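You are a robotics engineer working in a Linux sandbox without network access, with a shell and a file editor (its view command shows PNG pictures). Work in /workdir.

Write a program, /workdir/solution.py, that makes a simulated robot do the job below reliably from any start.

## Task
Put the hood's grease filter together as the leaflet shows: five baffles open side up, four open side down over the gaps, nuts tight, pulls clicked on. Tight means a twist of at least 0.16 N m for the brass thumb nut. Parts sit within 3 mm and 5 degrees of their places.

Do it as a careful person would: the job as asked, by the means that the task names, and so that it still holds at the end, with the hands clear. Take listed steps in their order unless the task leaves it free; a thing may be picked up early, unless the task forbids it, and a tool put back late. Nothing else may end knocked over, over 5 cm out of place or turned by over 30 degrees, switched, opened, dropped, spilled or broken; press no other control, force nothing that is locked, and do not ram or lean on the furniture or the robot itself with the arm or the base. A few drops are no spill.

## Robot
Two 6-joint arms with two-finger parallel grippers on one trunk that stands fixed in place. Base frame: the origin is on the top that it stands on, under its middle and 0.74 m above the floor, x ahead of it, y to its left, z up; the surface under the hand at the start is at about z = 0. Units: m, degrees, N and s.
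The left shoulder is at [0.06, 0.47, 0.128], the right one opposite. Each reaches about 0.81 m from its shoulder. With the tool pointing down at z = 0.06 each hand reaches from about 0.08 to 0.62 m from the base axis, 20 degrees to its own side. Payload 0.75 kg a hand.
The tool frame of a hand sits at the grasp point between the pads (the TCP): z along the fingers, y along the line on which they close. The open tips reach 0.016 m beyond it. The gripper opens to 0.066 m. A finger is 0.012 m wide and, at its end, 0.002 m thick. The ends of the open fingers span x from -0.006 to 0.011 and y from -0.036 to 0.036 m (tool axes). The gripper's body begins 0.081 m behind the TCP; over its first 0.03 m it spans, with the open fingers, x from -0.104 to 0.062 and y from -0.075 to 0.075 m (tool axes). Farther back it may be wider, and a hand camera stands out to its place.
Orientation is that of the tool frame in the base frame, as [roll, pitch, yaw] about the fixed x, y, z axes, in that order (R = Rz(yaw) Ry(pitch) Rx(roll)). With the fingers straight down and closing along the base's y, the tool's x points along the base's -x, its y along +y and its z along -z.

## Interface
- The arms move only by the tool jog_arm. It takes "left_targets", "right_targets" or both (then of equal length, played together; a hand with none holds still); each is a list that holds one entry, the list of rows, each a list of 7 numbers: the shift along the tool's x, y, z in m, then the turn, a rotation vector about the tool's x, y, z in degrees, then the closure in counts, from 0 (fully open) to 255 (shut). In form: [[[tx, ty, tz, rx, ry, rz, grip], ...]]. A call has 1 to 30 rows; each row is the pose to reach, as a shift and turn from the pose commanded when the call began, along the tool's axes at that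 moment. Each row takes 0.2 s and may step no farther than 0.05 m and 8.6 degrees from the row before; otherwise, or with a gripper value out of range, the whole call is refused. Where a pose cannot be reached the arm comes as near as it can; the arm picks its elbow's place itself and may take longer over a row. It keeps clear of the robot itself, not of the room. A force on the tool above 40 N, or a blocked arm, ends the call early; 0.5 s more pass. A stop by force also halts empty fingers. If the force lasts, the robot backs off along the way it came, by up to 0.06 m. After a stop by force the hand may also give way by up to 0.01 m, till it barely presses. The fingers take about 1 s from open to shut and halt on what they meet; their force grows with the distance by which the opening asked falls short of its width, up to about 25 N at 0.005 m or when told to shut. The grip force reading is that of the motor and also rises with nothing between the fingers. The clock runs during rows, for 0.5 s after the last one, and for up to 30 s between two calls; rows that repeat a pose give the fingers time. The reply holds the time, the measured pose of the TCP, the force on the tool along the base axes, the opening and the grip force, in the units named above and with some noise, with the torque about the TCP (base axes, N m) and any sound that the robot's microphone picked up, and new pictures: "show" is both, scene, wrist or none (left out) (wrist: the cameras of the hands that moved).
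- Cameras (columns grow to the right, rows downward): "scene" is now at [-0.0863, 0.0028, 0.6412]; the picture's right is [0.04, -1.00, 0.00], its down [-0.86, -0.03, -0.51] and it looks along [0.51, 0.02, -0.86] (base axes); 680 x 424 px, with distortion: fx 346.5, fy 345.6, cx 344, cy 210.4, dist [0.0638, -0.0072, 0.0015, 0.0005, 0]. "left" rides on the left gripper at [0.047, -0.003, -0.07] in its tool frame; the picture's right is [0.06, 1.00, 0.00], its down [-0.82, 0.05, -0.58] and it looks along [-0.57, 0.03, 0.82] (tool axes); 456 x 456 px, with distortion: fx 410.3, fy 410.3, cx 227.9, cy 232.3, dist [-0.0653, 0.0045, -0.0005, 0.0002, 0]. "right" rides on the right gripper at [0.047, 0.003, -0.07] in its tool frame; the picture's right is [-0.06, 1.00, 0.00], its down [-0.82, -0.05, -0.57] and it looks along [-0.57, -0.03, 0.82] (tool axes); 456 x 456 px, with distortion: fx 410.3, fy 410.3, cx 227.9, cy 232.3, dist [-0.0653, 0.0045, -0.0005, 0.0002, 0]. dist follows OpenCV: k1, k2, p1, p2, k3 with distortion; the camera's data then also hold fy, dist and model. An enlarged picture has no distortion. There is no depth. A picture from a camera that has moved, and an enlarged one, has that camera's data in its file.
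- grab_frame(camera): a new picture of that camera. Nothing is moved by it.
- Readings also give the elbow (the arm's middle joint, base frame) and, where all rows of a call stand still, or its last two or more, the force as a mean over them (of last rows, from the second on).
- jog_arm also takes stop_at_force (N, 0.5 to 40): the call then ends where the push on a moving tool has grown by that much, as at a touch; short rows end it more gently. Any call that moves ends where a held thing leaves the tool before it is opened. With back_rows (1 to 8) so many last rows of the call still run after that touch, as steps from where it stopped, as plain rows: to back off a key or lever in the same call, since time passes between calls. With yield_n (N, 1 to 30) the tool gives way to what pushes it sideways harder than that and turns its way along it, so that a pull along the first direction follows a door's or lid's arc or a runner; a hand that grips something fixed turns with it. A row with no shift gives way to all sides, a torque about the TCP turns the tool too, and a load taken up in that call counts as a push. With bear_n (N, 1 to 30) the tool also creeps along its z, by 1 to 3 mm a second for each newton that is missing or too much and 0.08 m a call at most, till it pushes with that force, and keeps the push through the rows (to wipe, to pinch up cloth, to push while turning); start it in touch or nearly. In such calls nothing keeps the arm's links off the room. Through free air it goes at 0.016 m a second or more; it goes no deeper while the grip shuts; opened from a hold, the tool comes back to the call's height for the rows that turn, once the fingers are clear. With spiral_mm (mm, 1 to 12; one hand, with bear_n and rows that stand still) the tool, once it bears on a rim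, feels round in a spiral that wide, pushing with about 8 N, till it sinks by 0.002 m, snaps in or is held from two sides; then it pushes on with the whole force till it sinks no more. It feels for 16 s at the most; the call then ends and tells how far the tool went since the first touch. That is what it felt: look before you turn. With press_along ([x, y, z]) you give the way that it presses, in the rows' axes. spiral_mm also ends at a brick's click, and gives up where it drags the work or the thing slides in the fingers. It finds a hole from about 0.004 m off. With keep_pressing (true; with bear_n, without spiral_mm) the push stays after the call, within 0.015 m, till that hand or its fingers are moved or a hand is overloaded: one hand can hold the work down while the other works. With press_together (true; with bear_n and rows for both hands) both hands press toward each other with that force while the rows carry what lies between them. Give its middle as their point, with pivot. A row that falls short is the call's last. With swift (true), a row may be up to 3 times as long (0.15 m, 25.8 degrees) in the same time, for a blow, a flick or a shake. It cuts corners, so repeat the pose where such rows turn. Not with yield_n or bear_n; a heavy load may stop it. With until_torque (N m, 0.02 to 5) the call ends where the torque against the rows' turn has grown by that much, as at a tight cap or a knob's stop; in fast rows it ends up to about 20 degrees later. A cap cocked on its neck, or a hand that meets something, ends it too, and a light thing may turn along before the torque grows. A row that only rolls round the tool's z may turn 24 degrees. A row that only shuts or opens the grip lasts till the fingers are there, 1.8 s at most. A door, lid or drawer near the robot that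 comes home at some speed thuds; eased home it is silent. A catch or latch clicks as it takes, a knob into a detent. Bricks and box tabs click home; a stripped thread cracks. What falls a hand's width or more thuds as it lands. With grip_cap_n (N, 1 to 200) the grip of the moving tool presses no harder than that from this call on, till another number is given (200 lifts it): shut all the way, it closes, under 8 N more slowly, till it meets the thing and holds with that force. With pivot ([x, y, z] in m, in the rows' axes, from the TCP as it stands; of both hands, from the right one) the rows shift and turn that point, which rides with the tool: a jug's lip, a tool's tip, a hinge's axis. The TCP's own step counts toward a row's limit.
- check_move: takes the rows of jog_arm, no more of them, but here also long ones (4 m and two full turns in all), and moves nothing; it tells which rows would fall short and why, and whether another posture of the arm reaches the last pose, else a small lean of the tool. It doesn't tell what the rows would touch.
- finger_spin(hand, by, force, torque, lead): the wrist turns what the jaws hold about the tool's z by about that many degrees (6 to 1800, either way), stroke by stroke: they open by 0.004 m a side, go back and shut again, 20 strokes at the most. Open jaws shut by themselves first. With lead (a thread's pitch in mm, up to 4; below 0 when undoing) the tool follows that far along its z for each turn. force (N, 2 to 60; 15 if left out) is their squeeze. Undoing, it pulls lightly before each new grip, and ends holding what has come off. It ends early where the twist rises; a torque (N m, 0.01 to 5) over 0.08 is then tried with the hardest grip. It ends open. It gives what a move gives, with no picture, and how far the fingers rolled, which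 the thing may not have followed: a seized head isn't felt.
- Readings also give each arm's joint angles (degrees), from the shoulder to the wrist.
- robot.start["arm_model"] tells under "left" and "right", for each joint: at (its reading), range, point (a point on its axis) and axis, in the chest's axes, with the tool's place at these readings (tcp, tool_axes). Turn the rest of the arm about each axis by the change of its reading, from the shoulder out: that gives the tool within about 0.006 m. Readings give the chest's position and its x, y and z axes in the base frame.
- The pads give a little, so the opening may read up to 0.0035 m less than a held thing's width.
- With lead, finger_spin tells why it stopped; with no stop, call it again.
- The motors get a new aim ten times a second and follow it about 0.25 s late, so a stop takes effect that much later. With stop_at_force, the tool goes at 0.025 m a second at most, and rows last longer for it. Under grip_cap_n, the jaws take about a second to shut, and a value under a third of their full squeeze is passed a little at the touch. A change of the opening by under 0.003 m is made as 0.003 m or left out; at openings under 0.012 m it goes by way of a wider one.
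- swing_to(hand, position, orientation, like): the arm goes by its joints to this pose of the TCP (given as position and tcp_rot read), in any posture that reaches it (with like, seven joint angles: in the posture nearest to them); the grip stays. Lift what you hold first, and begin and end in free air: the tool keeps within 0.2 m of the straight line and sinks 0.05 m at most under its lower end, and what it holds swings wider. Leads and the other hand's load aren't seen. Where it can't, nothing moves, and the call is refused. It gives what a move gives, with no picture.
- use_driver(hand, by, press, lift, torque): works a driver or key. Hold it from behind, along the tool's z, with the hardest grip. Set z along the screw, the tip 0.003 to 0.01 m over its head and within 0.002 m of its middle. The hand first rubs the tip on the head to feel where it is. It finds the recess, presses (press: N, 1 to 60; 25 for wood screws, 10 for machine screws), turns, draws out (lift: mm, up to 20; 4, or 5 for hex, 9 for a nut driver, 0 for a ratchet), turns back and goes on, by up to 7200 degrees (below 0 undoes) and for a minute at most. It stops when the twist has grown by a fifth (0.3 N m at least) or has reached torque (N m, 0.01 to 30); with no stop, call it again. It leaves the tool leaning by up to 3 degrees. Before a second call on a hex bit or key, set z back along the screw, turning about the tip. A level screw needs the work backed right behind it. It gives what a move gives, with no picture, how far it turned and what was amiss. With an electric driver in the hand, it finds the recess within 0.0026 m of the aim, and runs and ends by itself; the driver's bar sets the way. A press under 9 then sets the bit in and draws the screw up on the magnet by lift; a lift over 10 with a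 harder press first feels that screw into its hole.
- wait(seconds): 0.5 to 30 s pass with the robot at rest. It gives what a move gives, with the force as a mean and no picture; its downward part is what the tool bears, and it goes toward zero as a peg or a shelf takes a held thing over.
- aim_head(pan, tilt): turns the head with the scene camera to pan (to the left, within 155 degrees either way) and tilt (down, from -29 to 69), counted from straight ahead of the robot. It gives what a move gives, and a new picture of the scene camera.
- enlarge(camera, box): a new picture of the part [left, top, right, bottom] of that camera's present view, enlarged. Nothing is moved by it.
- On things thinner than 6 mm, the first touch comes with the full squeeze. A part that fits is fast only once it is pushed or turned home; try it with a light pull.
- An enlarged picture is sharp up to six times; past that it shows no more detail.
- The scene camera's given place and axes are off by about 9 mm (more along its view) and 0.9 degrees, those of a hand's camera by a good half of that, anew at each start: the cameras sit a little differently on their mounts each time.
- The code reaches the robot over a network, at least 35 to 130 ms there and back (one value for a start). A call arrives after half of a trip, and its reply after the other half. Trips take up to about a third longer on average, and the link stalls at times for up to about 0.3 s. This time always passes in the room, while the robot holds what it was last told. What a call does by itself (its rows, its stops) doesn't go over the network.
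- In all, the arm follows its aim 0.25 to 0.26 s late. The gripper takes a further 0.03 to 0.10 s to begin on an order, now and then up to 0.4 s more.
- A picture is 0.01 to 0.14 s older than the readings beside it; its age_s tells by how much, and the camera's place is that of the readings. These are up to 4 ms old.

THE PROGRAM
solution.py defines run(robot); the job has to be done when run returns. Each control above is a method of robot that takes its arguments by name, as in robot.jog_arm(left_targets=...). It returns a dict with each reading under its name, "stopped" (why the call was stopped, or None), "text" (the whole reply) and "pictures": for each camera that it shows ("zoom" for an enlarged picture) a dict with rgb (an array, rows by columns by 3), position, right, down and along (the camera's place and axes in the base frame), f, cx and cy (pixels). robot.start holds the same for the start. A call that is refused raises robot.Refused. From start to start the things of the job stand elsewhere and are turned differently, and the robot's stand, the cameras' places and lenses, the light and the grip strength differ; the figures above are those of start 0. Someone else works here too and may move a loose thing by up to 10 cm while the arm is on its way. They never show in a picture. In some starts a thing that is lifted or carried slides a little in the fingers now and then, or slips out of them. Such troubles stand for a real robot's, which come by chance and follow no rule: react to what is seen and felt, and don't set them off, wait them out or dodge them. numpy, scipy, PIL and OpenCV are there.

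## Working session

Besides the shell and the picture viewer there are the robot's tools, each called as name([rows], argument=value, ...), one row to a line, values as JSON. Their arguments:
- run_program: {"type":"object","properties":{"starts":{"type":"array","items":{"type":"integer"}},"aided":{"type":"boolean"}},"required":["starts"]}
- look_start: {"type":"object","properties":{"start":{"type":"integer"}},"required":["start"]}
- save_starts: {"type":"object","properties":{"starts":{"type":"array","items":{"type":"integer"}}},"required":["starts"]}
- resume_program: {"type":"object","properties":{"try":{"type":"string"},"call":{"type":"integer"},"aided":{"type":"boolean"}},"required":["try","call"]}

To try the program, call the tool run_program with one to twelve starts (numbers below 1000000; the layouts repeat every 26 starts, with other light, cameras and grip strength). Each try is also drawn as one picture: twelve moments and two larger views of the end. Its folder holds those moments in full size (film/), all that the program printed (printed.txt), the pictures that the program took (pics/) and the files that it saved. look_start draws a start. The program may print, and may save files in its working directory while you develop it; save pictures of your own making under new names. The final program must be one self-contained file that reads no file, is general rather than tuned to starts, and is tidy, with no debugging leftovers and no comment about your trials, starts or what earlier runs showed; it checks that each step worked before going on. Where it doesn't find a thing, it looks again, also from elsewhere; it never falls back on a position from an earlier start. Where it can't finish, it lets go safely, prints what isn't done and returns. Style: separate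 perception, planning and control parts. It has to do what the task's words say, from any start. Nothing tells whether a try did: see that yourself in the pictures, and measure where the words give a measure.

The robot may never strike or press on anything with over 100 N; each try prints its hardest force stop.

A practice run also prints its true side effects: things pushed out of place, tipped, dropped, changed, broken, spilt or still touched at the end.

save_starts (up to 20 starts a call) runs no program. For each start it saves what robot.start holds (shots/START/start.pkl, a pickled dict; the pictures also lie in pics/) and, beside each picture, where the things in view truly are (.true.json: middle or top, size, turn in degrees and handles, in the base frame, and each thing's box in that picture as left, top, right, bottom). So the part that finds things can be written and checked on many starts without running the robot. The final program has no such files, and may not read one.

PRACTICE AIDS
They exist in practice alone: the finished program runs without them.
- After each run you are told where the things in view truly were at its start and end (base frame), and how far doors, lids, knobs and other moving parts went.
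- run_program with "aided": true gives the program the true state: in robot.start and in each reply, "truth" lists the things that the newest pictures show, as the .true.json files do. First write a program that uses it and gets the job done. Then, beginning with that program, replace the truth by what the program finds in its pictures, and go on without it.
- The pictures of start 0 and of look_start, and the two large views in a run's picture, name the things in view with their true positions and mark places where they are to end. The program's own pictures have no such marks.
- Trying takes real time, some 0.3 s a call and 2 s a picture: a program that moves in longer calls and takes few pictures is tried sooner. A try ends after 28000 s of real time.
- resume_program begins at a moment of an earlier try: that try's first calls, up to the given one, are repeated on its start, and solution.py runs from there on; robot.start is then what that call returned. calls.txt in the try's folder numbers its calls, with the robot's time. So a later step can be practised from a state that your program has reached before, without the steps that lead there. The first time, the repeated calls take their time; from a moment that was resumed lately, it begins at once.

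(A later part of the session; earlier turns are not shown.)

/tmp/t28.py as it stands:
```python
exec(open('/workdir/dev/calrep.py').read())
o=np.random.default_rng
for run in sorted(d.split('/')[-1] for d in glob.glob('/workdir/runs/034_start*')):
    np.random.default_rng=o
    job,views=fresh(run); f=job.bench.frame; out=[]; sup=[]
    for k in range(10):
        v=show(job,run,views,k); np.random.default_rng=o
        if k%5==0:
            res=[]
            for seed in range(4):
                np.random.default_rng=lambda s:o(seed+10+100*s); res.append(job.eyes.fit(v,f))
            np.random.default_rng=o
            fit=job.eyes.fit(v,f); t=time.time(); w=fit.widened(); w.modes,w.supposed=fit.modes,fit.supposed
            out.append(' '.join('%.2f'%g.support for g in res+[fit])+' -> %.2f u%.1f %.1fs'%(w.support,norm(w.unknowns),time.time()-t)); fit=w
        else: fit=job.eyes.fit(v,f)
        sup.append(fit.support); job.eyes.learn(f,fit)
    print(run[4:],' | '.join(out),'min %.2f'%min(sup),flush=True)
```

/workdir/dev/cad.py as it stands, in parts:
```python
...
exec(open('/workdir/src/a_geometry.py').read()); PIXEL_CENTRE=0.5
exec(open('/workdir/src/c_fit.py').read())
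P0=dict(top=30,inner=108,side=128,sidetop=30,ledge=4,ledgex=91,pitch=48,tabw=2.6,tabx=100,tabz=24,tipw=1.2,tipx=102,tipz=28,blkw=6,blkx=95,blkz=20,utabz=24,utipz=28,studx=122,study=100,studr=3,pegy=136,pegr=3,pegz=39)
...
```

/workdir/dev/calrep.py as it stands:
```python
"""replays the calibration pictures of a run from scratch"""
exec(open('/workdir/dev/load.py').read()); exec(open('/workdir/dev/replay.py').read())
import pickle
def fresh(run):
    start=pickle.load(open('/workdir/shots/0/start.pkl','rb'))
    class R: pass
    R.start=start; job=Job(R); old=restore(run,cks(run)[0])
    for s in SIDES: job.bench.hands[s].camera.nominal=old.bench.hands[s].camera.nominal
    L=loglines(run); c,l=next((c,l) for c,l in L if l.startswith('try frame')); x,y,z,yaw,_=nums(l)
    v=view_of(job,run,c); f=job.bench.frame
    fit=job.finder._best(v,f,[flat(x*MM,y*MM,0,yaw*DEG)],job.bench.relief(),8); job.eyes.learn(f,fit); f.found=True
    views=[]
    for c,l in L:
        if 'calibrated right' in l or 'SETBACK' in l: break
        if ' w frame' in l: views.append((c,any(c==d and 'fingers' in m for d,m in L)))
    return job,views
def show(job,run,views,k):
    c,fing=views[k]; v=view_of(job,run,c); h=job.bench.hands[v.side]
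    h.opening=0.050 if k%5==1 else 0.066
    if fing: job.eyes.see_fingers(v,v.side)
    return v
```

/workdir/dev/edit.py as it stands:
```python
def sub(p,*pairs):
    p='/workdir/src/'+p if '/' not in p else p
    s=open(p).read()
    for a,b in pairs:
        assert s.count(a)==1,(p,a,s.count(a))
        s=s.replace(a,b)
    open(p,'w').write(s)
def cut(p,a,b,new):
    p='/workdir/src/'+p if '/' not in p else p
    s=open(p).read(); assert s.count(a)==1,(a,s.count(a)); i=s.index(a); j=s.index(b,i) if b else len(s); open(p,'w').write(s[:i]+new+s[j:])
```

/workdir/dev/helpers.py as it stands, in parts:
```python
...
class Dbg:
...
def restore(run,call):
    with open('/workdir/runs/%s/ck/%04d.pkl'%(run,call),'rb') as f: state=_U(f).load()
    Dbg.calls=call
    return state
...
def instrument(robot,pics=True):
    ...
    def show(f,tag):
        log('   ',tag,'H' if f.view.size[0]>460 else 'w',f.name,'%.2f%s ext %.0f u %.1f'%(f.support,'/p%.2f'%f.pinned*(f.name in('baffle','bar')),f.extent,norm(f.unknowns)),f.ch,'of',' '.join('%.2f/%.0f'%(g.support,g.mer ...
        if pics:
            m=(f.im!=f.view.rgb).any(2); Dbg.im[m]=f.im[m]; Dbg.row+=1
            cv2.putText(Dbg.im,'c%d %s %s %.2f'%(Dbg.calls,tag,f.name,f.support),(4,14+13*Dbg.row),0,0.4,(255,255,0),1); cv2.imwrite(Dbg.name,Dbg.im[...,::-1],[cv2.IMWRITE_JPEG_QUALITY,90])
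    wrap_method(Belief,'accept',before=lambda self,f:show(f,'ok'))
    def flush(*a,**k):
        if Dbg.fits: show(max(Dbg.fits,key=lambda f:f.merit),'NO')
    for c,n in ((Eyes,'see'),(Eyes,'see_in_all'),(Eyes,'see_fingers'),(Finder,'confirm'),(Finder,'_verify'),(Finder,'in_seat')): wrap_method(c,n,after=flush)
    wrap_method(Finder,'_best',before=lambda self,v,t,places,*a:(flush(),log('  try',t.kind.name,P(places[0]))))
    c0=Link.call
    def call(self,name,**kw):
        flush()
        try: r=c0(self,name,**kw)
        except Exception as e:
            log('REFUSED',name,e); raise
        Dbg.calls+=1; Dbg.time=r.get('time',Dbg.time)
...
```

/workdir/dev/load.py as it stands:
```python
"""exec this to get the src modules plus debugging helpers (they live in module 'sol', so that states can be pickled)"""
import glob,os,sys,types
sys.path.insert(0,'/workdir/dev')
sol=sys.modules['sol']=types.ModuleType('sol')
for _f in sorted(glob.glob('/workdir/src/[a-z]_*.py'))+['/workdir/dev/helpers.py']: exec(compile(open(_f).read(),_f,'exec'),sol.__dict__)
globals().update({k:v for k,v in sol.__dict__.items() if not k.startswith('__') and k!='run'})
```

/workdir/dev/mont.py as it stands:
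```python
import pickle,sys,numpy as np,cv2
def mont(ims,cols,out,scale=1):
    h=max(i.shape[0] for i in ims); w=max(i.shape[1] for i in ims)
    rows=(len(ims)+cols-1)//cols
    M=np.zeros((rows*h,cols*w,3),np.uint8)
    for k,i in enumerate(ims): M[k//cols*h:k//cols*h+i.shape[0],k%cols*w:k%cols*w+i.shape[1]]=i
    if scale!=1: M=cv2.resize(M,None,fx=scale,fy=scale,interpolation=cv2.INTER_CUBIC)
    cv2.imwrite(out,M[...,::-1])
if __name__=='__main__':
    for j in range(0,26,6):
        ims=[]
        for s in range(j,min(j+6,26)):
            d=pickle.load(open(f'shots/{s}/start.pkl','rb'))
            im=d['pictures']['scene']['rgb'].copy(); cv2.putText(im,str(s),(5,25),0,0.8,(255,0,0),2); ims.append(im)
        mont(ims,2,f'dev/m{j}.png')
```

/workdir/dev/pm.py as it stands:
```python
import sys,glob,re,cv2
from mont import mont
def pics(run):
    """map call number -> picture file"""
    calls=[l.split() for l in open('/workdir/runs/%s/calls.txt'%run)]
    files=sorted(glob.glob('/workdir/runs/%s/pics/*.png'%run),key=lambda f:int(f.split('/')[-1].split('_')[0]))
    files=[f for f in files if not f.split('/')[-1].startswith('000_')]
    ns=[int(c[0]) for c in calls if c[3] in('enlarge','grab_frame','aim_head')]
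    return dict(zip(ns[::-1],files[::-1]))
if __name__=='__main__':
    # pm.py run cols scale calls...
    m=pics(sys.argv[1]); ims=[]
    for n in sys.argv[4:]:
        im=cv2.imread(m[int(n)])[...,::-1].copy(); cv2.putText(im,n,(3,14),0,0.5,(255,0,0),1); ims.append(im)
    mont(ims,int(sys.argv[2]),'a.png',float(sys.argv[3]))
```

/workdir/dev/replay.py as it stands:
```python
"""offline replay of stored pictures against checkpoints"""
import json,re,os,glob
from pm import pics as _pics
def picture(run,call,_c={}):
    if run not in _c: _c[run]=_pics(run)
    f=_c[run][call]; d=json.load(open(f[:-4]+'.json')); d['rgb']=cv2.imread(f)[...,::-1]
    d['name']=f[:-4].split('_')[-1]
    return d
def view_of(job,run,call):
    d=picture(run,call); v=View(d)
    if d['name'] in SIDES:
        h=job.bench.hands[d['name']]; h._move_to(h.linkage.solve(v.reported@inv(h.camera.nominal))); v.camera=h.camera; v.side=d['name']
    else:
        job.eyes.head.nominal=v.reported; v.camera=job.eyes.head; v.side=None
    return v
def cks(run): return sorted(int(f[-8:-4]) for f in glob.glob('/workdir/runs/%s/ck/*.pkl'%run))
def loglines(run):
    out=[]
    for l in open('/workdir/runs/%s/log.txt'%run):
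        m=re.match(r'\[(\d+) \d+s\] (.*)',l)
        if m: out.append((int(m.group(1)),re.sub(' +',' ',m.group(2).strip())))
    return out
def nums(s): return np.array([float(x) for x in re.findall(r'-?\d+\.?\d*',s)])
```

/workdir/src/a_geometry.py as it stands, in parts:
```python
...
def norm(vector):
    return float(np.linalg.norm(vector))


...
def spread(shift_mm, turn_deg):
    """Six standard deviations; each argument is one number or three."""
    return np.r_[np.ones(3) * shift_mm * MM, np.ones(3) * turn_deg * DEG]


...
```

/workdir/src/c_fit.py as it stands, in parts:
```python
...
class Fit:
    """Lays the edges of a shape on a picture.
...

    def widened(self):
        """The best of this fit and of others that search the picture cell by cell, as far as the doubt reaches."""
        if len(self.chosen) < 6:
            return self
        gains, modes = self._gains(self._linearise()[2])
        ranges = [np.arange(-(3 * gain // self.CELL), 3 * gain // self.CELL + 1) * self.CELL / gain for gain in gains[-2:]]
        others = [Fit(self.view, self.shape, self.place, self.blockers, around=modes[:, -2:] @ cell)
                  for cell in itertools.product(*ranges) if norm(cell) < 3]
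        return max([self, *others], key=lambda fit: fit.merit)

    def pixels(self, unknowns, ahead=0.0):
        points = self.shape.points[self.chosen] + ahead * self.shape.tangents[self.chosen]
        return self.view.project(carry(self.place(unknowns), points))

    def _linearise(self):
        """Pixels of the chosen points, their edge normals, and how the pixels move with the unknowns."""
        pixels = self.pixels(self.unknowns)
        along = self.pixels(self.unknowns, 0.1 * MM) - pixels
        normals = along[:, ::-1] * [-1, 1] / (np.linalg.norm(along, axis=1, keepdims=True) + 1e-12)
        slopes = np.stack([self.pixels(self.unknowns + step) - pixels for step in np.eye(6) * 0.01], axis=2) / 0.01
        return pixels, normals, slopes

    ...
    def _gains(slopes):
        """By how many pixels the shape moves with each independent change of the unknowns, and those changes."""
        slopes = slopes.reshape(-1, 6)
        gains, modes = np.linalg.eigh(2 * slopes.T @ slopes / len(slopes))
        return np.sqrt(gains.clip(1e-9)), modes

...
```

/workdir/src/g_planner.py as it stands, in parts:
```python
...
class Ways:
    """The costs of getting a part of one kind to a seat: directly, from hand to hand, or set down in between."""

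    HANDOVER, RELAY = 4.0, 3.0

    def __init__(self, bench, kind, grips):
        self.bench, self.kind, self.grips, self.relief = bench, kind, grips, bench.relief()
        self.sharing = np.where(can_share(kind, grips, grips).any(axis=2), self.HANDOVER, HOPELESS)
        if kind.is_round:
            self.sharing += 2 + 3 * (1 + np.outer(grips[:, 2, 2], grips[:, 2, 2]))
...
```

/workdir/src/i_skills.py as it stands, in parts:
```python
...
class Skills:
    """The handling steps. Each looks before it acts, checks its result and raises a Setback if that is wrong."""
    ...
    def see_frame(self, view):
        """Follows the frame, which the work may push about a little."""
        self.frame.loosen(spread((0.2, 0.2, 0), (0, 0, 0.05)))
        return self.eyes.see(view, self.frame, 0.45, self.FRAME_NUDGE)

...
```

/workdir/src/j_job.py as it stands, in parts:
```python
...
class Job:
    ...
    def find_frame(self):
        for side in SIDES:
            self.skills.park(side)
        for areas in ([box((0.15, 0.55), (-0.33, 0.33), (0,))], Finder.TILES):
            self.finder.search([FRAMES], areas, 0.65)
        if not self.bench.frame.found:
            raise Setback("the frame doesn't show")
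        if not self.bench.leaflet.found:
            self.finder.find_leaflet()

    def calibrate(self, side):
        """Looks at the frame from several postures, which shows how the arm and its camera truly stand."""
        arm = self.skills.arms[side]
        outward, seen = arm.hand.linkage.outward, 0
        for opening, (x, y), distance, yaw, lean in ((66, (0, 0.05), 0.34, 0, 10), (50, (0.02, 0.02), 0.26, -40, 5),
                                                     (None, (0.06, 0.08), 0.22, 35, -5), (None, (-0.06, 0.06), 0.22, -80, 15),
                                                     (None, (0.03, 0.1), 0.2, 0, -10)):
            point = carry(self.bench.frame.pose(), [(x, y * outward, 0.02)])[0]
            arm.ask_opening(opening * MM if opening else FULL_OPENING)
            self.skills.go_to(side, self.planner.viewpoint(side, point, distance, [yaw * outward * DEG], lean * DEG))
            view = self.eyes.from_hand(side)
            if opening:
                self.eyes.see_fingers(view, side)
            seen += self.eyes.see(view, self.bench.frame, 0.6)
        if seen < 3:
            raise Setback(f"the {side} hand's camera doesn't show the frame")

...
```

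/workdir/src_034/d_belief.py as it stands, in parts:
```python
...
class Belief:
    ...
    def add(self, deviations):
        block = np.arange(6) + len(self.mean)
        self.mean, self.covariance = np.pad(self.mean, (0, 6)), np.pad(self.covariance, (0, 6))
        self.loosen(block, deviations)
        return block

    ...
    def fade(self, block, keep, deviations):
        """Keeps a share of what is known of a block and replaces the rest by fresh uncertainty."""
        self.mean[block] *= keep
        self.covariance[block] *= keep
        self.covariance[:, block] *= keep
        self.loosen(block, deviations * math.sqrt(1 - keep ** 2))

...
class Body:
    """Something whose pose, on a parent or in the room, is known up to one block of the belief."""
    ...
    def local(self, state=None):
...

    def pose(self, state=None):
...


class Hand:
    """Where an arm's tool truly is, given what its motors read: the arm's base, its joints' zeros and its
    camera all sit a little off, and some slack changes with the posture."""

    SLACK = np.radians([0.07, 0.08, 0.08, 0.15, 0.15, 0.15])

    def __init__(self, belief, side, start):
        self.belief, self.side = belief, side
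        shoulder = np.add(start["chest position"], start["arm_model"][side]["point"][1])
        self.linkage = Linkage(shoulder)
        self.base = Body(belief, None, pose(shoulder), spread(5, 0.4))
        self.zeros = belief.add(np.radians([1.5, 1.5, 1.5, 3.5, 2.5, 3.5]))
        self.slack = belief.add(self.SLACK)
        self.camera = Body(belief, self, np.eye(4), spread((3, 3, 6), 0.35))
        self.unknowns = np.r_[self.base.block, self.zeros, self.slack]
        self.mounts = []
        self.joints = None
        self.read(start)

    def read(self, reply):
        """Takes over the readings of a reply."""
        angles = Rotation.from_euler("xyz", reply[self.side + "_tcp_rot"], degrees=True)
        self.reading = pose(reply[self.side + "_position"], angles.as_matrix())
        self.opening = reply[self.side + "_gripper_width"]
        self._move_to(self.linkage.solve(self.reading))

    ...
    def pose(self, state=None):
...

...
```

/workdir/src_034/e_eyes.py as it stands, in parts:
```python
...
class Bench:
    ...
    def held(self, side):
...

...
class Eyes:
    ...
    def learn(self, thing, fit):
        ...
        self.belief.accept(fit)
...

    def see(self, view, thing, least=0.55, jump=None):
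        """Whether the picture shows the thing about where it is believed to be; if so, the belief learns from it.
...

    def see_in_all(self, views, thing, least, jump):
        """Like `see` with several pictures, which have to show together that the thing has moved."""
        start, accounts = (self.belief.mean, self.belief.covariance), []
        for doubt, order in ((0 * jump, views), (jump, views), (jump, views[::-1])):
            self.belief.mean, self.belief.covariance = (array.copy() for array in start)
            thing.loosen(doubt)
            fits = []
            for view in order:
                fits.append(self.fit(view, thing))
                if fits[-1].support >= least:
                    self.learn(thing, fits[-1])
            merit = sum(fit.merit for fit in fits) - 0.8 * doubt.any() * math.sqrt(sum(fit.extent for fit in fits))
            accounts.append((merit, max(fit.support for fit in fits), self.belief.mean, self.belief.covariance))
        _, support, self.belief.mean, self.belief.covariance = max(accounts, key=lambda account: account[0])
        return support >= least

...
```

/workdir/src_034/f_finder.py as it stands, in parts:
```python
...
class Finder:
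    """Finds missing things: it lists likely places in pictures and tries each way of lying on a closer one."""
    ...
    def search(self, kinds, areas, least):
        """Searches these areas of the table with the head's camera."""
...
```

```bash
cd /workdir/dev; for r in 100 102 79 81 99; do head -4 /workdir/runs/034_start$r/log.txt | cut -c1-150; done; python3 - <<'EOF'
import re
s=open('calrep.py').read()
s=s.replace("""c,l=next((c,l) for c,l in L if l.startswith('try frame'));""","""c,l=next(L[i-1] for i,(c,l) in enumerate(L) if l.startswith('ok H frame'));""")
s=s.replace("""    h.opening=0.050""","""    o=job.bench.hands[OTHER[v.side]]; o.joints=Skills.PARK*[o.linkage.outward,1,1,1,1,1]
    h.opening=0.050""")
s=s.replace("""    v=view_of(job,run,c); f=""","""    for o in job.bench.hands.values(): o.joints=Skills.PARK*[o.linkage.outward,1,1,1,1,1]
    v=view_of(job,run,c); f=""")
open('calrep.py','w').write(s)
EOF
python3 /tmp/t28.py
```

```text
[6 7s]   try frame (355 189 0.0 yaw -0.0 tilt 0.0)
[6 7s]     NO H frame 0.38 ext 295 u 1.8 [-6.1 -8.4 -2.6 -0.9  0.3  1.5] of 0.38/-1 (#0)
[7 7s]   try frame (355 220 0.0 yaw -0.0 tilt 0.0)
[7 7s]     NO H frame 0.41 ext 300 u 3.5 [ 12.2 -37.3 -16.3  -1.2   0.2   0.3] of 0.41/-0 (#0)
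[6 11s]   try frame (357 -249 0.0 yaw -0.0 tilt 0.0)
[6 11s]     NO H frame 0.37 ext 290 u 3.6 [ -4.1 -41.2  -0.9  -1.2   0.7  -0.4] of 0.37/-13 (#0)
[7 11s]   try frame (357 -219 0.0 yaw -0.0 tilt 0.0)
[7 11s]     NO H frame 0.29 ext 301 u 1.4 [-5.8  6.6 -2.7  0.5 -0.1  1.5] of 0.29/-29 (#0)
[6 7s]   try frame (367 210 0.0 yaw -0.0 tilt 0.0)
[6 7s]     NO H frame 0.49 ext 301 u 1.4 [-7.8 -8.2  1.1  0.1  0.4 -0.6] of 0.49/32 (#0)
[7 7s]   try frame (362 182 0.0 yaw -0.0 tilt 0.0)
[7 7s]     NO H frame 0.43 ext 291 u 2.0 [-4.  18.8  0.6  0.9  0.4  1.4] of 0.43/12 (#0)
[6 11s]   try frame (369 -215 0.0 yaw -0.0 tilt 0.0)
[6 11s]     NO H frame 0.42 ext 289 u 1.5 [-3.4  7.7  3.8 -0.5  0.   0.5] of 0.42/9 (#0)
[7 11s]   try frame (370 -187 0.0 yaw -0.0 tilt 0.0)
[7 11s]     NO H frame 0.33 ext 292 u 1.3 [-0.3  4.1 -6.7  0.6  0.2  1. ] of 0.33/-15 (#0)
[7 12s]   try frame (343 -194 0.0 yaw -0.0 tilt 0.0)
[7 12s]     NO H frame 0.35 ext 291 u 1.4 [-2.2 12.8  3.5  0.5 -0.  -0.5] of 0.35/-9 (#0)
[8 12s]   try frame (369 80 0.0 yaw 0.0 tilt 0.0)
[8 12s]     ok H frame 0.85 ext 294 u 3.0 [ 6.6  6.  21.7  1.  -0.5 -0.6] of 0.85/132 (#0)
start100 0.85 0.85 0.85 0.83 0.83 -> 0.84 u1.4 5.0s | 0.85 0.84 0.87 0.88 0.83 -> 0.88 u0.9 5.3s min 0.77
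start101 0.80 0.79 0.79 0.77 0.80 -> 0.82 u0.7 5.1s | 0.84 0.82 0.80 0.28 0.26 -> 0.83 u1.1 4.3s min 0.78
start102 0.79 0.53 0.82 0.75 0.84 -> 0.87 u1.4 5.3s | 0.81 0.79 0.80 0.14 0.78 -> 0.83 u3.4 5.0s min 0.78
start78 0.80 0.82 0.80 0.79 0.79 -> 0.82 u2.4 5.1s | 0.82 0.24 0.23 0.20 0.19 -> 0.82 u2.4 4.7s min 0.76
start79 0.85 0.85 0.87 0.83 0.83 -> 0.87 u1.7 5.9s | 0.79 0.82 0.84 0.84 0.81 -> 0.84 u0.7 5.2s min 0.67
start81 0.82 0.79 0.81 0.83 0.78 -> 0.81 u2.1 4.9s | 0.28 0.83 0.79 0.79 0.26 -> 0.83 u1.5 4.2s min 0.74
start82 0.84 0.84 0.84 0.83 0.82 -> 0.85 u1.0 4.5s | 0.79 0.26 0.84 0.80 0.81 -> 0.85 u1.5 5.0s min 0.75
start83 0.85 0.84 0.84 0.85 0.85 -> 0.87 u1.1 5.0s | 0.17 0.24 0.30 0.57 0.13 -> 0.83 u1.4 4.8s min 0.76
start85 0.81 0.81 0.83 0.81 0.83 -> 0.84 u1.6 5.2s | 0.83 0.84 0.29 0.86 0.30 -> 0.88 u1.1 5.0s min 0.79
start88 0.82 0.80 0.81 0.79 0.86 -> 0.86 u2.3 5.5s | 0.23 0.83 0.81 0.84 0.64 -> 0.86 u1.8 5.0s min 0.76
start98 0.85 0.85 0.84 0.84 0.85 -> 0.86 u1.4 5.2s | 0.83 0.83 0.85 0.85 0.81 -> 0.84 u2.4 5.3s min 0.74
start99 0.80 0.80 0.82 0.81 0.78 -> 0.83 u0.4 5.7s | 0.84 0.85 0.84 0.85 0.86 -> 0.86 u1.1 5.2s min 0.80
```

```bash
cd /workdir/dev; cat > /tmp/e3.py <<'EOF'
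from edit import *
cut('c_fit.py','    def widened(self):','    def pixels(self','''    def widen(self):
        """Searches anew, cell by cell of the picture as far as the doubt reaches, and keeps the best result."""
        if len(self.chosen) >= 6:
            gains, modes = self._gains(self._linearise()[2])
            cells = [np.r_[-count:count + 1] * self.CELL / gain for gain in gains[-2:] for count in [3 * gain // self.CELL]]
            others = [Fit(self.view, self.shape, self.place, self.blockers, around=modes[:, -2:] @ cell)
                      for cell in itertools.product(*cells) if norm(cell) < 3]
            vars(self).update(vars(max([self, *others], key=lambda fit: fit.merit)))

''')
sub('e_eyes.py',('''    def see_in_all(self''','''    def see_from_afar(self, view, thing, least):
        """Like `see` for a camera whose own place may still be far from known."""
        fit = self.fit(view, thing)
        if fit.support < 0.78:
            fit.widen()
        if fit.support >= least:
            self.learn(thing, fit)
        return fit.support >= least

    def see_in_all(self'''))
sub('d_belief.py',
('''    SLACK = np.radians([0.07, 0.08, 0.08, 0.15, 0.15, 0.15])
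''','''    BASE, CAMERA = spread(5, 0.4), spread((3, 3, 6), 0.35)
    ZEROS, SLACK = np.radians([1.5, 1.5, 1.5, 3.5, 2.5, 3.5]), np.radians([0.07, 0.08, 0.08, 0.15, 0.15, 0.15])
'''),
('''        self.base = Body(belief, None, pose(shoulder), spread(5, 0.4))
        self.zeros = belief.add(np.radians([1.5, 1.5, 1.5, 3.5, 2.5, 3.5]))
        self.slack = belief.add(self.SLACK)
        self.camera = Body(belief, self, np.eye(4), spread((3, 3, 6), 0.35))
''','''        self.base = Body(belief, None, pose(shoulder), self.BASE)
        self.zeros, self.slack = belief.add(self.ZEROS), belief.add(self.SLACK)
        self.camera = Body(belief, self, np.eye(4), self.CAMERA)
'''),
('''    def read(self, reply):
        """Takes over''','''    def forget(self):
        """Drops all that has been learnt about how the arm and its camera stand."""
        for block, deviations in (self.base.block, self.BASE), (self.zeros, self.ZEROS), (self.camera.block, self.CAMERA):
            self.belief.fade(block, 0.0, deviations)

    def read(self, reply):
        """Takes over'''))
sub('j_job.py',
('''            seen += self.eyes.see(view, self.bench.frame, 0.6)
        if seen < 3:
''','''            seen += self.eyes.see_from_afar(view, self.bench.frame, 0.63)
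        if seen < 4:
            arm.hand.forget()
'''),
('''        for areas in ([box((0.15, 0.55), (-0.33, 0.33), (0,))], Finder.TILES):
            self.finder.search([FRAMES], areas, 0.65)
''','''        middle = [box((0.15, 0.55), (-0.33, 0.33), (0,))]
        for areas, least in (middle, 0.75), (Finder.TILES, 0.7), (middle, 0.62):
            self.finder.search([FRAMES], areas, least)
'''))
s=open('helpers.py').read()
s=s.replace("(Eyes,'see_in_all'),","(Eyes,'see_in_all'),(Eyes,'see_from_afar'),")
s=s.replace("[g is f for g in Dbg.fits].index(True)","([g is f for g in Dbg.fits]+[True]).index(True)")
open('helpers.py','w').write(s)
EOF
PYTHONPATH=. python3 /tmp/e3.py; cd /workdir; for f in runs/0[23]*/log.txt; do a=$(grep -m1 "ok H frame" $f | sed 's/.*frame \([0-9.]*\) .*/\1/'); b=$(sed '/calibrated right/q' $f | grep " w frame" | head -10 | sed 's/.*frame \([0-9.]*\) .*/\1/' | sort | head -2 | tr '\n' ' '); grep -q "calibrated left" $f && echo -n "$a/$b| "; done; echo; grep -n "baffle" runs/034_start100/log.txt | grep -n "try\|thing" | tail -14 | cut -c1-160; grep -n "SETBACK" runs/034_start100/log.txt | head -3
```

```text
0.84/0.79 0.80 | 0.88/0.80 0.80 | 0.85/0.72 0.77 | 0.89/0.77 0.79 | 0.84/0.79 0.79 | 0.85/0.82 0.82 | 0.87/0.74 0.74 | 0.89/0.78 0.78 | 0.85/0.78 0.78 | 0.86/0.80 0.81 | 0.87/0.74 0.75 | 0.88/0.76 0.78 | 0.85/0.76 0.77 | 0.89/0.33 0.77 | 0.87/0.32 0.75 | 0.86/0.78 0.80 | 0.86/0.79 0.79 | 0.82/0.37 0.75 | 0.85/0.77 0.79 | 0.83/0.30 0.73 | 0.89/0.32 0.77 | 0.81/0.77 0.78 | 0.84/0.78 0.78 | 0.85/0.76 0.76 | 0.87/0.75 0.79 | 0.87/0.78 0.79 | 0.88/0.75 0.78 | 0.83/0.74 0.77 | 0.82/0.76 0.78 | 0.84/0.75 0.79 | 0.86/0.18 0.68 | 0.87/0.76 0.78 | 0.79/0.77 0.78 | 0.86/0.28 0.75 | 0.88/0.81 0.81 | 0.85/0.55 0.56 | 0.82/0.25 0.77 | 0.85/0.30 0.74 | 
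27:79:[69 102s]   thing baffle (330 314 16.0 yaw 0.4 tilt 180.0)
28:80:[69 102s]   thing baffle (334 -326 16.1 yaw 0.3 tilt 180.0)
29:81:[69 102s]   thing baffle (335 -438 16.1 yaw 0.2 tilt 180.0)
30:82:[69 102s]   thing baffle (334 -382 16.0 yaw 0.3 tilt 0.0)
31:83:[69 102s]   thing baffle (334 -496 16.0 yaw 0.3 tilt 180.0)
33:104:[83 130s]   try baffle (334 -382 16.0 yaw 0.2 tilt 0.0)
59:162:[107 165s]   try baffle (609 244 7.1 yaw -68.9 tilt 0.0)
62:167:[110 171s]   try baffle (332 82 16.0 yaw 0.2 tilt 0.0)
67:183:[123 187s]   try baffle (320 109 16.0 yaw 0.0 tilt 0.0)
69:185:[124 187s]   try baffle (322 81 16.0 yaw 0.0 tilt 0.0)
72:189:[126 195s]   try baffle (331 81 16.0 yaw 0.3 tilt 0.0)
85:220:[143 215s]   try baffle (338 204 16.0 yaw 0.0 tilt 0.0)
112:280:[169 251s]   try baffle (330 314 16.0 yaw -179.7 tilt 180.0)
149:370:[211 312s]   try baffle (605 251 7.0 yaw 111.3 tilt 180.0)
177:[115 178s] SETBACK the left arm stopped: stopped in row 6 (left hand): the held thing left the tool; the commanded pose is now the measured one
394:[226 335s] SETBACK the baffle doesn't show to the other hand
406:[234 350s] SETBACK the baffle doesn't show to the other hand
```

```bash
cd /workdir; sed -n '160,166p;368,392p' runs/034_start100/log.txt | cut -c1-190; grep -n "609 244\|60[0-9] 2[45][0-9]" runs/034_start100/log.txt | cut -c1-150; grep -n -A1 "try baffle (6[01][0-9] " runs/034_start100/log.txt | head -4 | cut -c1-170; cd dev; python3 pm.py 034_start100 3 1 107 211 213; mv a.png /workdir/a.png
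```

```text
[104 153s] CK real 461 cpu 46 open [4, 4, 2, 4, 2]
[104 153s] PICK lower baffle [ 0. 96.] left (609 244 7.1 yaw -68.9 tilt 0.0) grip [  1.7   0.   13.5  -0.  -10.   -0. ] 1.1s
[107 165s]   try baffle (609 244 7.1 yaw -68.9 tilt 0.0)
[107 165s]     ok w baffle 0.80/p0.64 ext 36 u 1.2 [-9.2  0.8 -0.3  0.1 -0.  -0.2] of 0.48/8 0.48/8 0.80/14 0.81/15 (#2)
[108 166s]   slid l 113 [-0.4 -0.1  3.8 -0.2 -0.3 -0. ] [-3.  1. -1.]
[108 166s] CK real 483 cpu 48 open [4, 4, 2, 4, 2]
[108 166s] PICK lower baffle [ 0. 96.] left (332 82 16.0 yaw 0.2 tilt 0.0) grip [ 4.  0. 13.  0. -0. -0.] 1.3s
[208 301s] CK real 851 cpu 72 open [2, 4, 2, 4, 2]
[208 301s] PICK lower baffle [  0. -48.] left (605 251 7.0 yaw 111.3 tilt 180.0) grip [ 11.   0. -13.  -0. 180.  -0.] 1.0s
[211 312s]   try baffle (605 251 7.0 yaw 111.3 tilt 180.0)
[211 312s]     ok w baffle 0.73/p0.45 ext 38 u 0.6 [-0.3  0.3  0.8  0.1  0.  -0.1] of 0.73/13 0.72/13 0.50/9 0.48/7 (#0)
[212 314s]   slid l 50 [ 0.3  0.3  0.6  0.  -0.3  0. ] [ 1. -1.  2.]
[213 314s]     ok w baffle 0.82/p0.73 ext 43 u 0.8 [ 1.  -0.3 -0.3 -0.   0.  -0. ] of 0.84/13 0.82/18 0.88/19 (#1)
[213 314s]   dq l [ 0.03 -0.33  0.53  0.09 -0.38  0.  ] bias [ 0.07  0.05 -0.25 -0.07  0.05  0.15]
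[214 316s]   slid l 20 [ 0.5 -0.8  0.   0.1  0.2  0.1] [ 6. -4.  7.]
[215 317s]   open l 0 -> 31.6 [ 7. -1.  3.] [ 1.5  0.1  0.2  0.1 -0.1  0.2]
[216 319s]   slid l 104 [ 0.1 -0.  -1.4  0.1 -0.1  0.2] [-7.  2. -2.]
[217 319s]     NO w frame 0.00 ext 0 u 0.0 [0. 0. 0. 0. 0. 0.] of 0.00/-0 (#0)
[217 319s]     ok w baffle 0.81/p0.00 ext 26 u 1.0 [ 0.1 -0.  -0.6 -0.1 -0.1  0.4] of 0.81/10 0.79/9 0.85/12 (#0)
[218 319s]     NO H frame 0.00 ext 0 u 0.0 [0. 0. 0. 0. 0. 0.] of 0.00/-0 (#0)
[218 319s]     ok H baffle 0.54/p0.16 ext 76 u 2.0 [ 0.9 -0.1  0.   1.1  0.4  0. ] of 0.54/10 0.70/22 0.54/11 (#0)
[218 319s]   TRUTH baffle err [-6.5 15.   0. ] frame err [ 2.3  2.9 -0. ] foot/top err [-0.4  0.4] true rel [268. 383.  91.] yaw 21.0 -89.0 tilt 0
[218 319s] CK real 888 cpu 74 open [2, 4, 2, 4, 2]
[218 319s] MOVE pass left (300 -3 166.4 yaw -177.9 tilt 85.8) held [  10.    -0.2  -12.3   -0.7 -179.9    1.6] then [19.  0. 13.  0. -0.  0.] 0.9s
[221 327s]     ok w frame 0.82 ext 80 u 0.5 [-0.2 -0.2  0.2 -0.  -0.1 -0.1] of 0.82/35 0.73/32 (#0)
[221 327s]     ok w baffle 0.81/p0.00 ext 26 u 1.0 [ 0.  -0.3 -1.6 -0.  -0.1  0.2] of 0.52/3 0.54/4 0.81/11 0.96/12 (#2)
[222 327s]     ok H frame 0.79 ext 236 u 1.1 [-0.2  0.3 -0.   0.  -0.  -0. ] of 0.79/96 0.79/98 (#0)
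[222 327s]     ok H baffle 0.62/p0.33 ext 102 u 2.0 [-0.  -0.  -0.8 -0.7  0.1  0. ] of 0.62/21 0.76/35 0.61/22 (#0)
[222 327s]   TRUTH baffle err [-13.9  -0.3   7.2] frame err [ 2.1  3.2 -0. ] foot/top err [6.7 7.7] true rel [-17. 127. 155.] yaw -166.0 -89.0 tilt 95
[223 333s]   dq r [ 0.18 -0.04  0.1  -0.16  0.39  0.41] bias [-0.    0.23 -0.46  0.34  0.18 -0.18]
[224 333s]     ok w baffle 0.51/p0.23 ext 85 u 1.9 [ 0.2 -0.   1.5 -4.1 -1.   0.1] of 0.42/1 0.48/7 0.51/9 0.50/9 (#2)
[225 335s]   slid r 163 [-0.2 -0.3  1.9 -0.   0.1  0.1] [-3. -2. -1.]
45:[56 66s]   try baffle (609 247 7.0 yaw -70.0 tilt 0.0)
78:[69 102s]   thing baffle (608 245 7.0 yaw -68.8 tilt 0.0)
161:[104 153s] PICK lower baffle [ 0. 96.] left (609 244 7.1 yaw -68.9 tilt 0.0) grip [  1.7   0.   13.5  -0.  -10.   -0. ] 1.1s
162:[107 165s]   try baffle (609 244 7.1 yaw -68.9 tilt 0.0)
369:[208 301s] PICK lower baffle [  0. -48.] left (605 251 7.0 yaw 111.3 tilt 180.0) grip [ 11.   0. -13.  -0. 180.  -0.] 1.0s
370:[211 312s]   try baffle (605 251 7.0 yaw 111.3 tilt 180.0)
45:[56 66s]   try baffle (609 247 7.0 yaw -70.0 tilt 0.0)
46-[56 66s]     ok H baffle 0.83/p0.86 ext 105 u 0.8 [ 1.9 -0.9  0.1  0.   0.   1.4] of 0.83/47 0.75/30 0.73/30 (#0)
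--
162:[107 165s]   try baffle (609 244 7.1 yaw -68.9 tilt 0.0)
```

View /workdir/a.png

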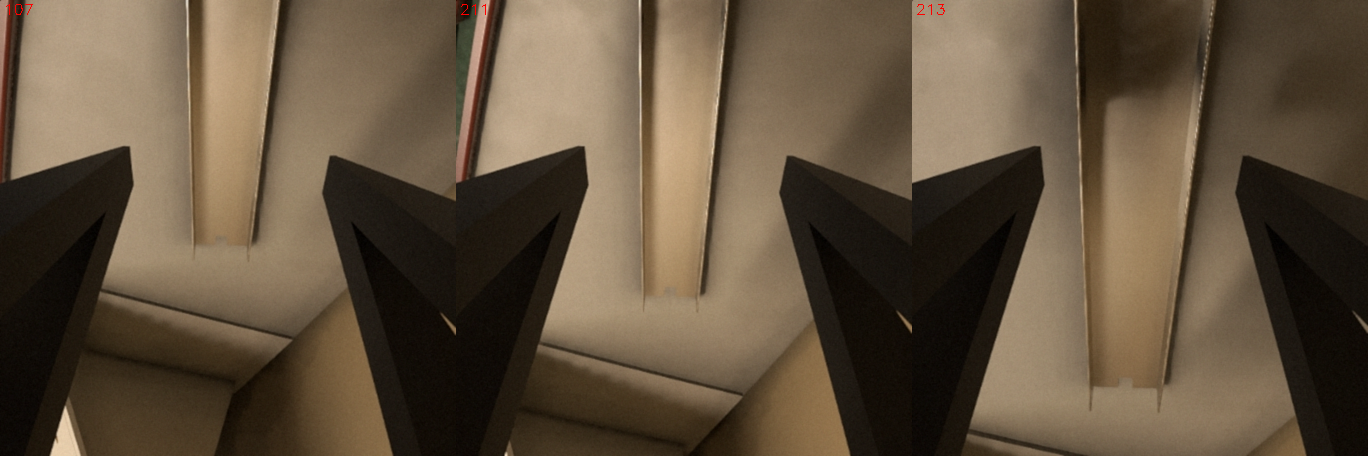

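```bash
cd /workdir/dev; cat > /tmp/t29.py <<'EOF'
exec(open('/workdir/dev/load.py').read()); exec(open('/workdir/dev/replay.py').read())
def merits(l): return [float(x.split('/')[1]) for x in re.findall(r'\d\.\d\d/-?\d+',l.split(' of ')[1])]
for run in sorted(d.split('/')[-1] for d in glob.glob('/workdir/runs/034_start*')):
    L=loglines(run); C=cks(run); out=[]
    for i,(c,l) in enumerate(L):
        if l.startswith('MOVE') and c in C:
            job=restore(run,c); side=l.split()[2] if 'set down' not in l else l.split()[3]; t=job.bench.held(side)
            if t.kind is not BAFFLES: continue
            for d,m in L[i+1:]:
                if m.startswith('CK'): break
                if re.match('(ok|NO) w baffle',m):
                    v=view_of(job,run,d); job.bench.hands[side].opening=0.031; job.eyes.see(v,t,0.5,Skills.SLIDE_IN_HAND)
                    o=job.bench.hands[OTHER[side]]; o.joints=Skills.PARK*[o.linkage.outward,1,1,1,1,1]
                if re.match('(ok|NO) H baffle',m):
                    v=view_of(job,run,d); job.skills.see_frame(v)
                    fits=[]
                    for k in range(2):
                        f=job.eyes.fit(v,t,spread((1.5,.3,1),.5)); fits.append(job.eyes.pin(v,t,f)); t.put(t.parent,t.local()@INVERTED,spread((2,.4,1),(.7,1,.5)))
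                    out.append('%s%s%.0f'%(l.split()[1][0],'^' if t.pose()[2,2]>0 else 'v',fits[0].merit-fits[1].merit)); break
    print(run[4:],' '.join(out),flush=True)
EOF
timeout 560 python3 /tmp/t29.py
```

```text
start100 s^14 s^22 s^15 p^16 s^26 p^-15 p^-10 p^-19 p^-9 p^-8 p^-5 p^-6 p^-10 p^-5 p^-11 p^-8
start101 s^27 s^10 s^13 pv9 s^21 p^5 s^18 sv7 sv-4 sv-5 sv8
start102 s^22 s^30 s^10 p^10 s^15 p^14 s^9 sv-1 sv-1 sv9 sv9
start78 s^16 s^34 s^10 p^23 s^25 p^19 s^26 sv7 sv9 sv9 sv-2
start79 s^32 s^13 s^11 p^19 s^20 p^21 s^32 sv9 sv1 sv3 sv3 sv10 sv16 sv15 sv4 sv18 sv5
start81 s^15 s^13 s^16 p^16 s^16 p^13 s^25 sv18 sv-2 sv12 sv9
start82 s^19 s^9 s^26 p^7 s^20 p^33 s^17 sv9 sv2 sv1 sv4
start83 s^16 s^16 s^17 p^20 s^27 p^19 s^33 sv3 sv8 sv3 sv0
start85 s^27 s^12 s^18 p^25 s^15 pv-9 s^13 sv-1 sv-3 sv10 sv9
start88 s^16 s^10 s^3 p^27 p^32 p^32 p^33 p^28 p^33 p^31 p^31
start98 s^12 s^22 p^16 s^29 p^22 s^32 s^10 s^13 sv12 sv2 sv-7 sv9
start99 s^16 s^16 s^14 p^21 s^27 p^17 s^23 sv7 sv8 sv2 sv-3
```

```bash
cd /workdir/dev; cat > /tmp/t30.py <<'EOF'
exec(open('/workdir/dev/load.py').read()); exec(open('/workdir/dev/replay.py').read())
def merits(l): return [float(x.split('/')[1]) for x in re.findall(r'\d\.\d\d/-?\d+',l.split(' of ')[1])]
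for run in sorted(d.split('/')[-1] for d in glob.glob('/workdir/runs/034_start*')):
    L=loglines(run); H=[];W=[]
    for i,(c,l) in enumerate(L[:-1]):
        if l.startswith('try baffle') and L[i+1][1].startswith('ok'):
            m=L[i+1][1]; ms=merits(m); k=int(re.search(r'#(\d+)',m).group(1))
            s='%s'%('/'.join('%.0f'%x for x in ms))
            if len(ms)==2: s='%.0f'%((ms[0]-ms[1]) if ' w ' in m else abs(ms[0]-ms[1]))
            (W if ' w ' in m else H).append(s)
    print(run[4:],'H',' '.join(H),'\n      W',' '.join(W))
EOF
python3 /tmp/t30.py
```

```text
start100 H 60/17/18 32/32/45 46/45/48 47/30/30 42/40/50 40/39/50 33/33/25/49 64/27/28 33/35/28/51 55/24/25 
      W 14 8/8/14/15 14 31/10/21 15 28 13/13/9/7
start101 H 10/13/46 11/10/44 42/11/12 16/16/48 44/16/18 14/16/47 26/24/26/48 54/27/27 26/28/27/49 27/27/46 
      W 17 12 18 32 28 24/-2/12 32 24/-2/12 32 24/-1/12
start102 H 47/16/16 12/14/29/30 13/14/47 22/23/43 41/20/17 12/13/43 20/19/50 42/20/21 10/11/43 9/21/39 
      W 16 17 17 30 31 26 33 33 29
start78 H 43/17/16 12/11/46 22/19/47 15/16/48 33/34/22/45 54/27/26 36/37/27/50 40/40/49 55/26/25 
      W 14 37/11/22 34/18/20 33/19/20 22/-3/-1 32 24/-2/9 26 27 27
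start79 H 57/16/19 33/33/42 42/42/23/44 60/28/22 28/32/31/31 42/42/26/29 42/41/26/47 41/39/50 38/41/29/50 64/27/27 37/38/26/54 
      W 23 26/27/17 15 31 30 31 34 34 28 24 21/20/-6 21/21/-5 27
start81 H 16/18/46 52/12/22 20/14/48 18/16/47 29/29/38 30/30/26/48 32/32/25/47 56/23/19 52/25/20 
      W 15 13 17 16 34 34 30 30 33 34
start82 H 42/11/13 13/13/46 10/9/45 22/23/48 18/18/44 50/22/22 17/17/19/47 49/20/21 21/20/28/51 
      W 18 18 14 24/-2/12 29 31 23/1/13 25/6/7 30
start83 H 51/14/16 16/9/49 35/38/46 9/6/43 20/21/46 59/18/18 24/28/23/49 33/34/46 38/58/24/24 
      W 17 18 17 28 30 30 32 32 29
start85 H 27/18/47 59/16/16 33/34/45 16/16/45 27/27/47 51/19/19 25/27/48 56/25/21 33/39/39 38/39/45/45 
      W 16 15 16 31 27 26 29 33 29 28
start88 H 35/35/47 20/21/51 19/18/47 20/23/47 63/21/24 28/33/26/47 39/37/26/47 59/25/27 59/27/26 
      W 18 20/40/5/18 20 39/7/18 30
start98 H 14/17/45 18/18/49 10/16/40 53/25/26 20/21/47 23/24/20/49 22/24/22/47 56/19/19 52/25/24 19/26/24 
      W 18 22 21/4/4 32 13 12 29 24/1/12 31 23/3/4 23/-3/9
start99 H 45/16/16 7/9/43 16/17/48 12/13/47 28/26/23/48 38/66/18/16 24/20/18/48 32/32/24/46 38/56/28/29 
      W 12 10 10 28 28 24/-2/11 23/-0/13 28 29
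```

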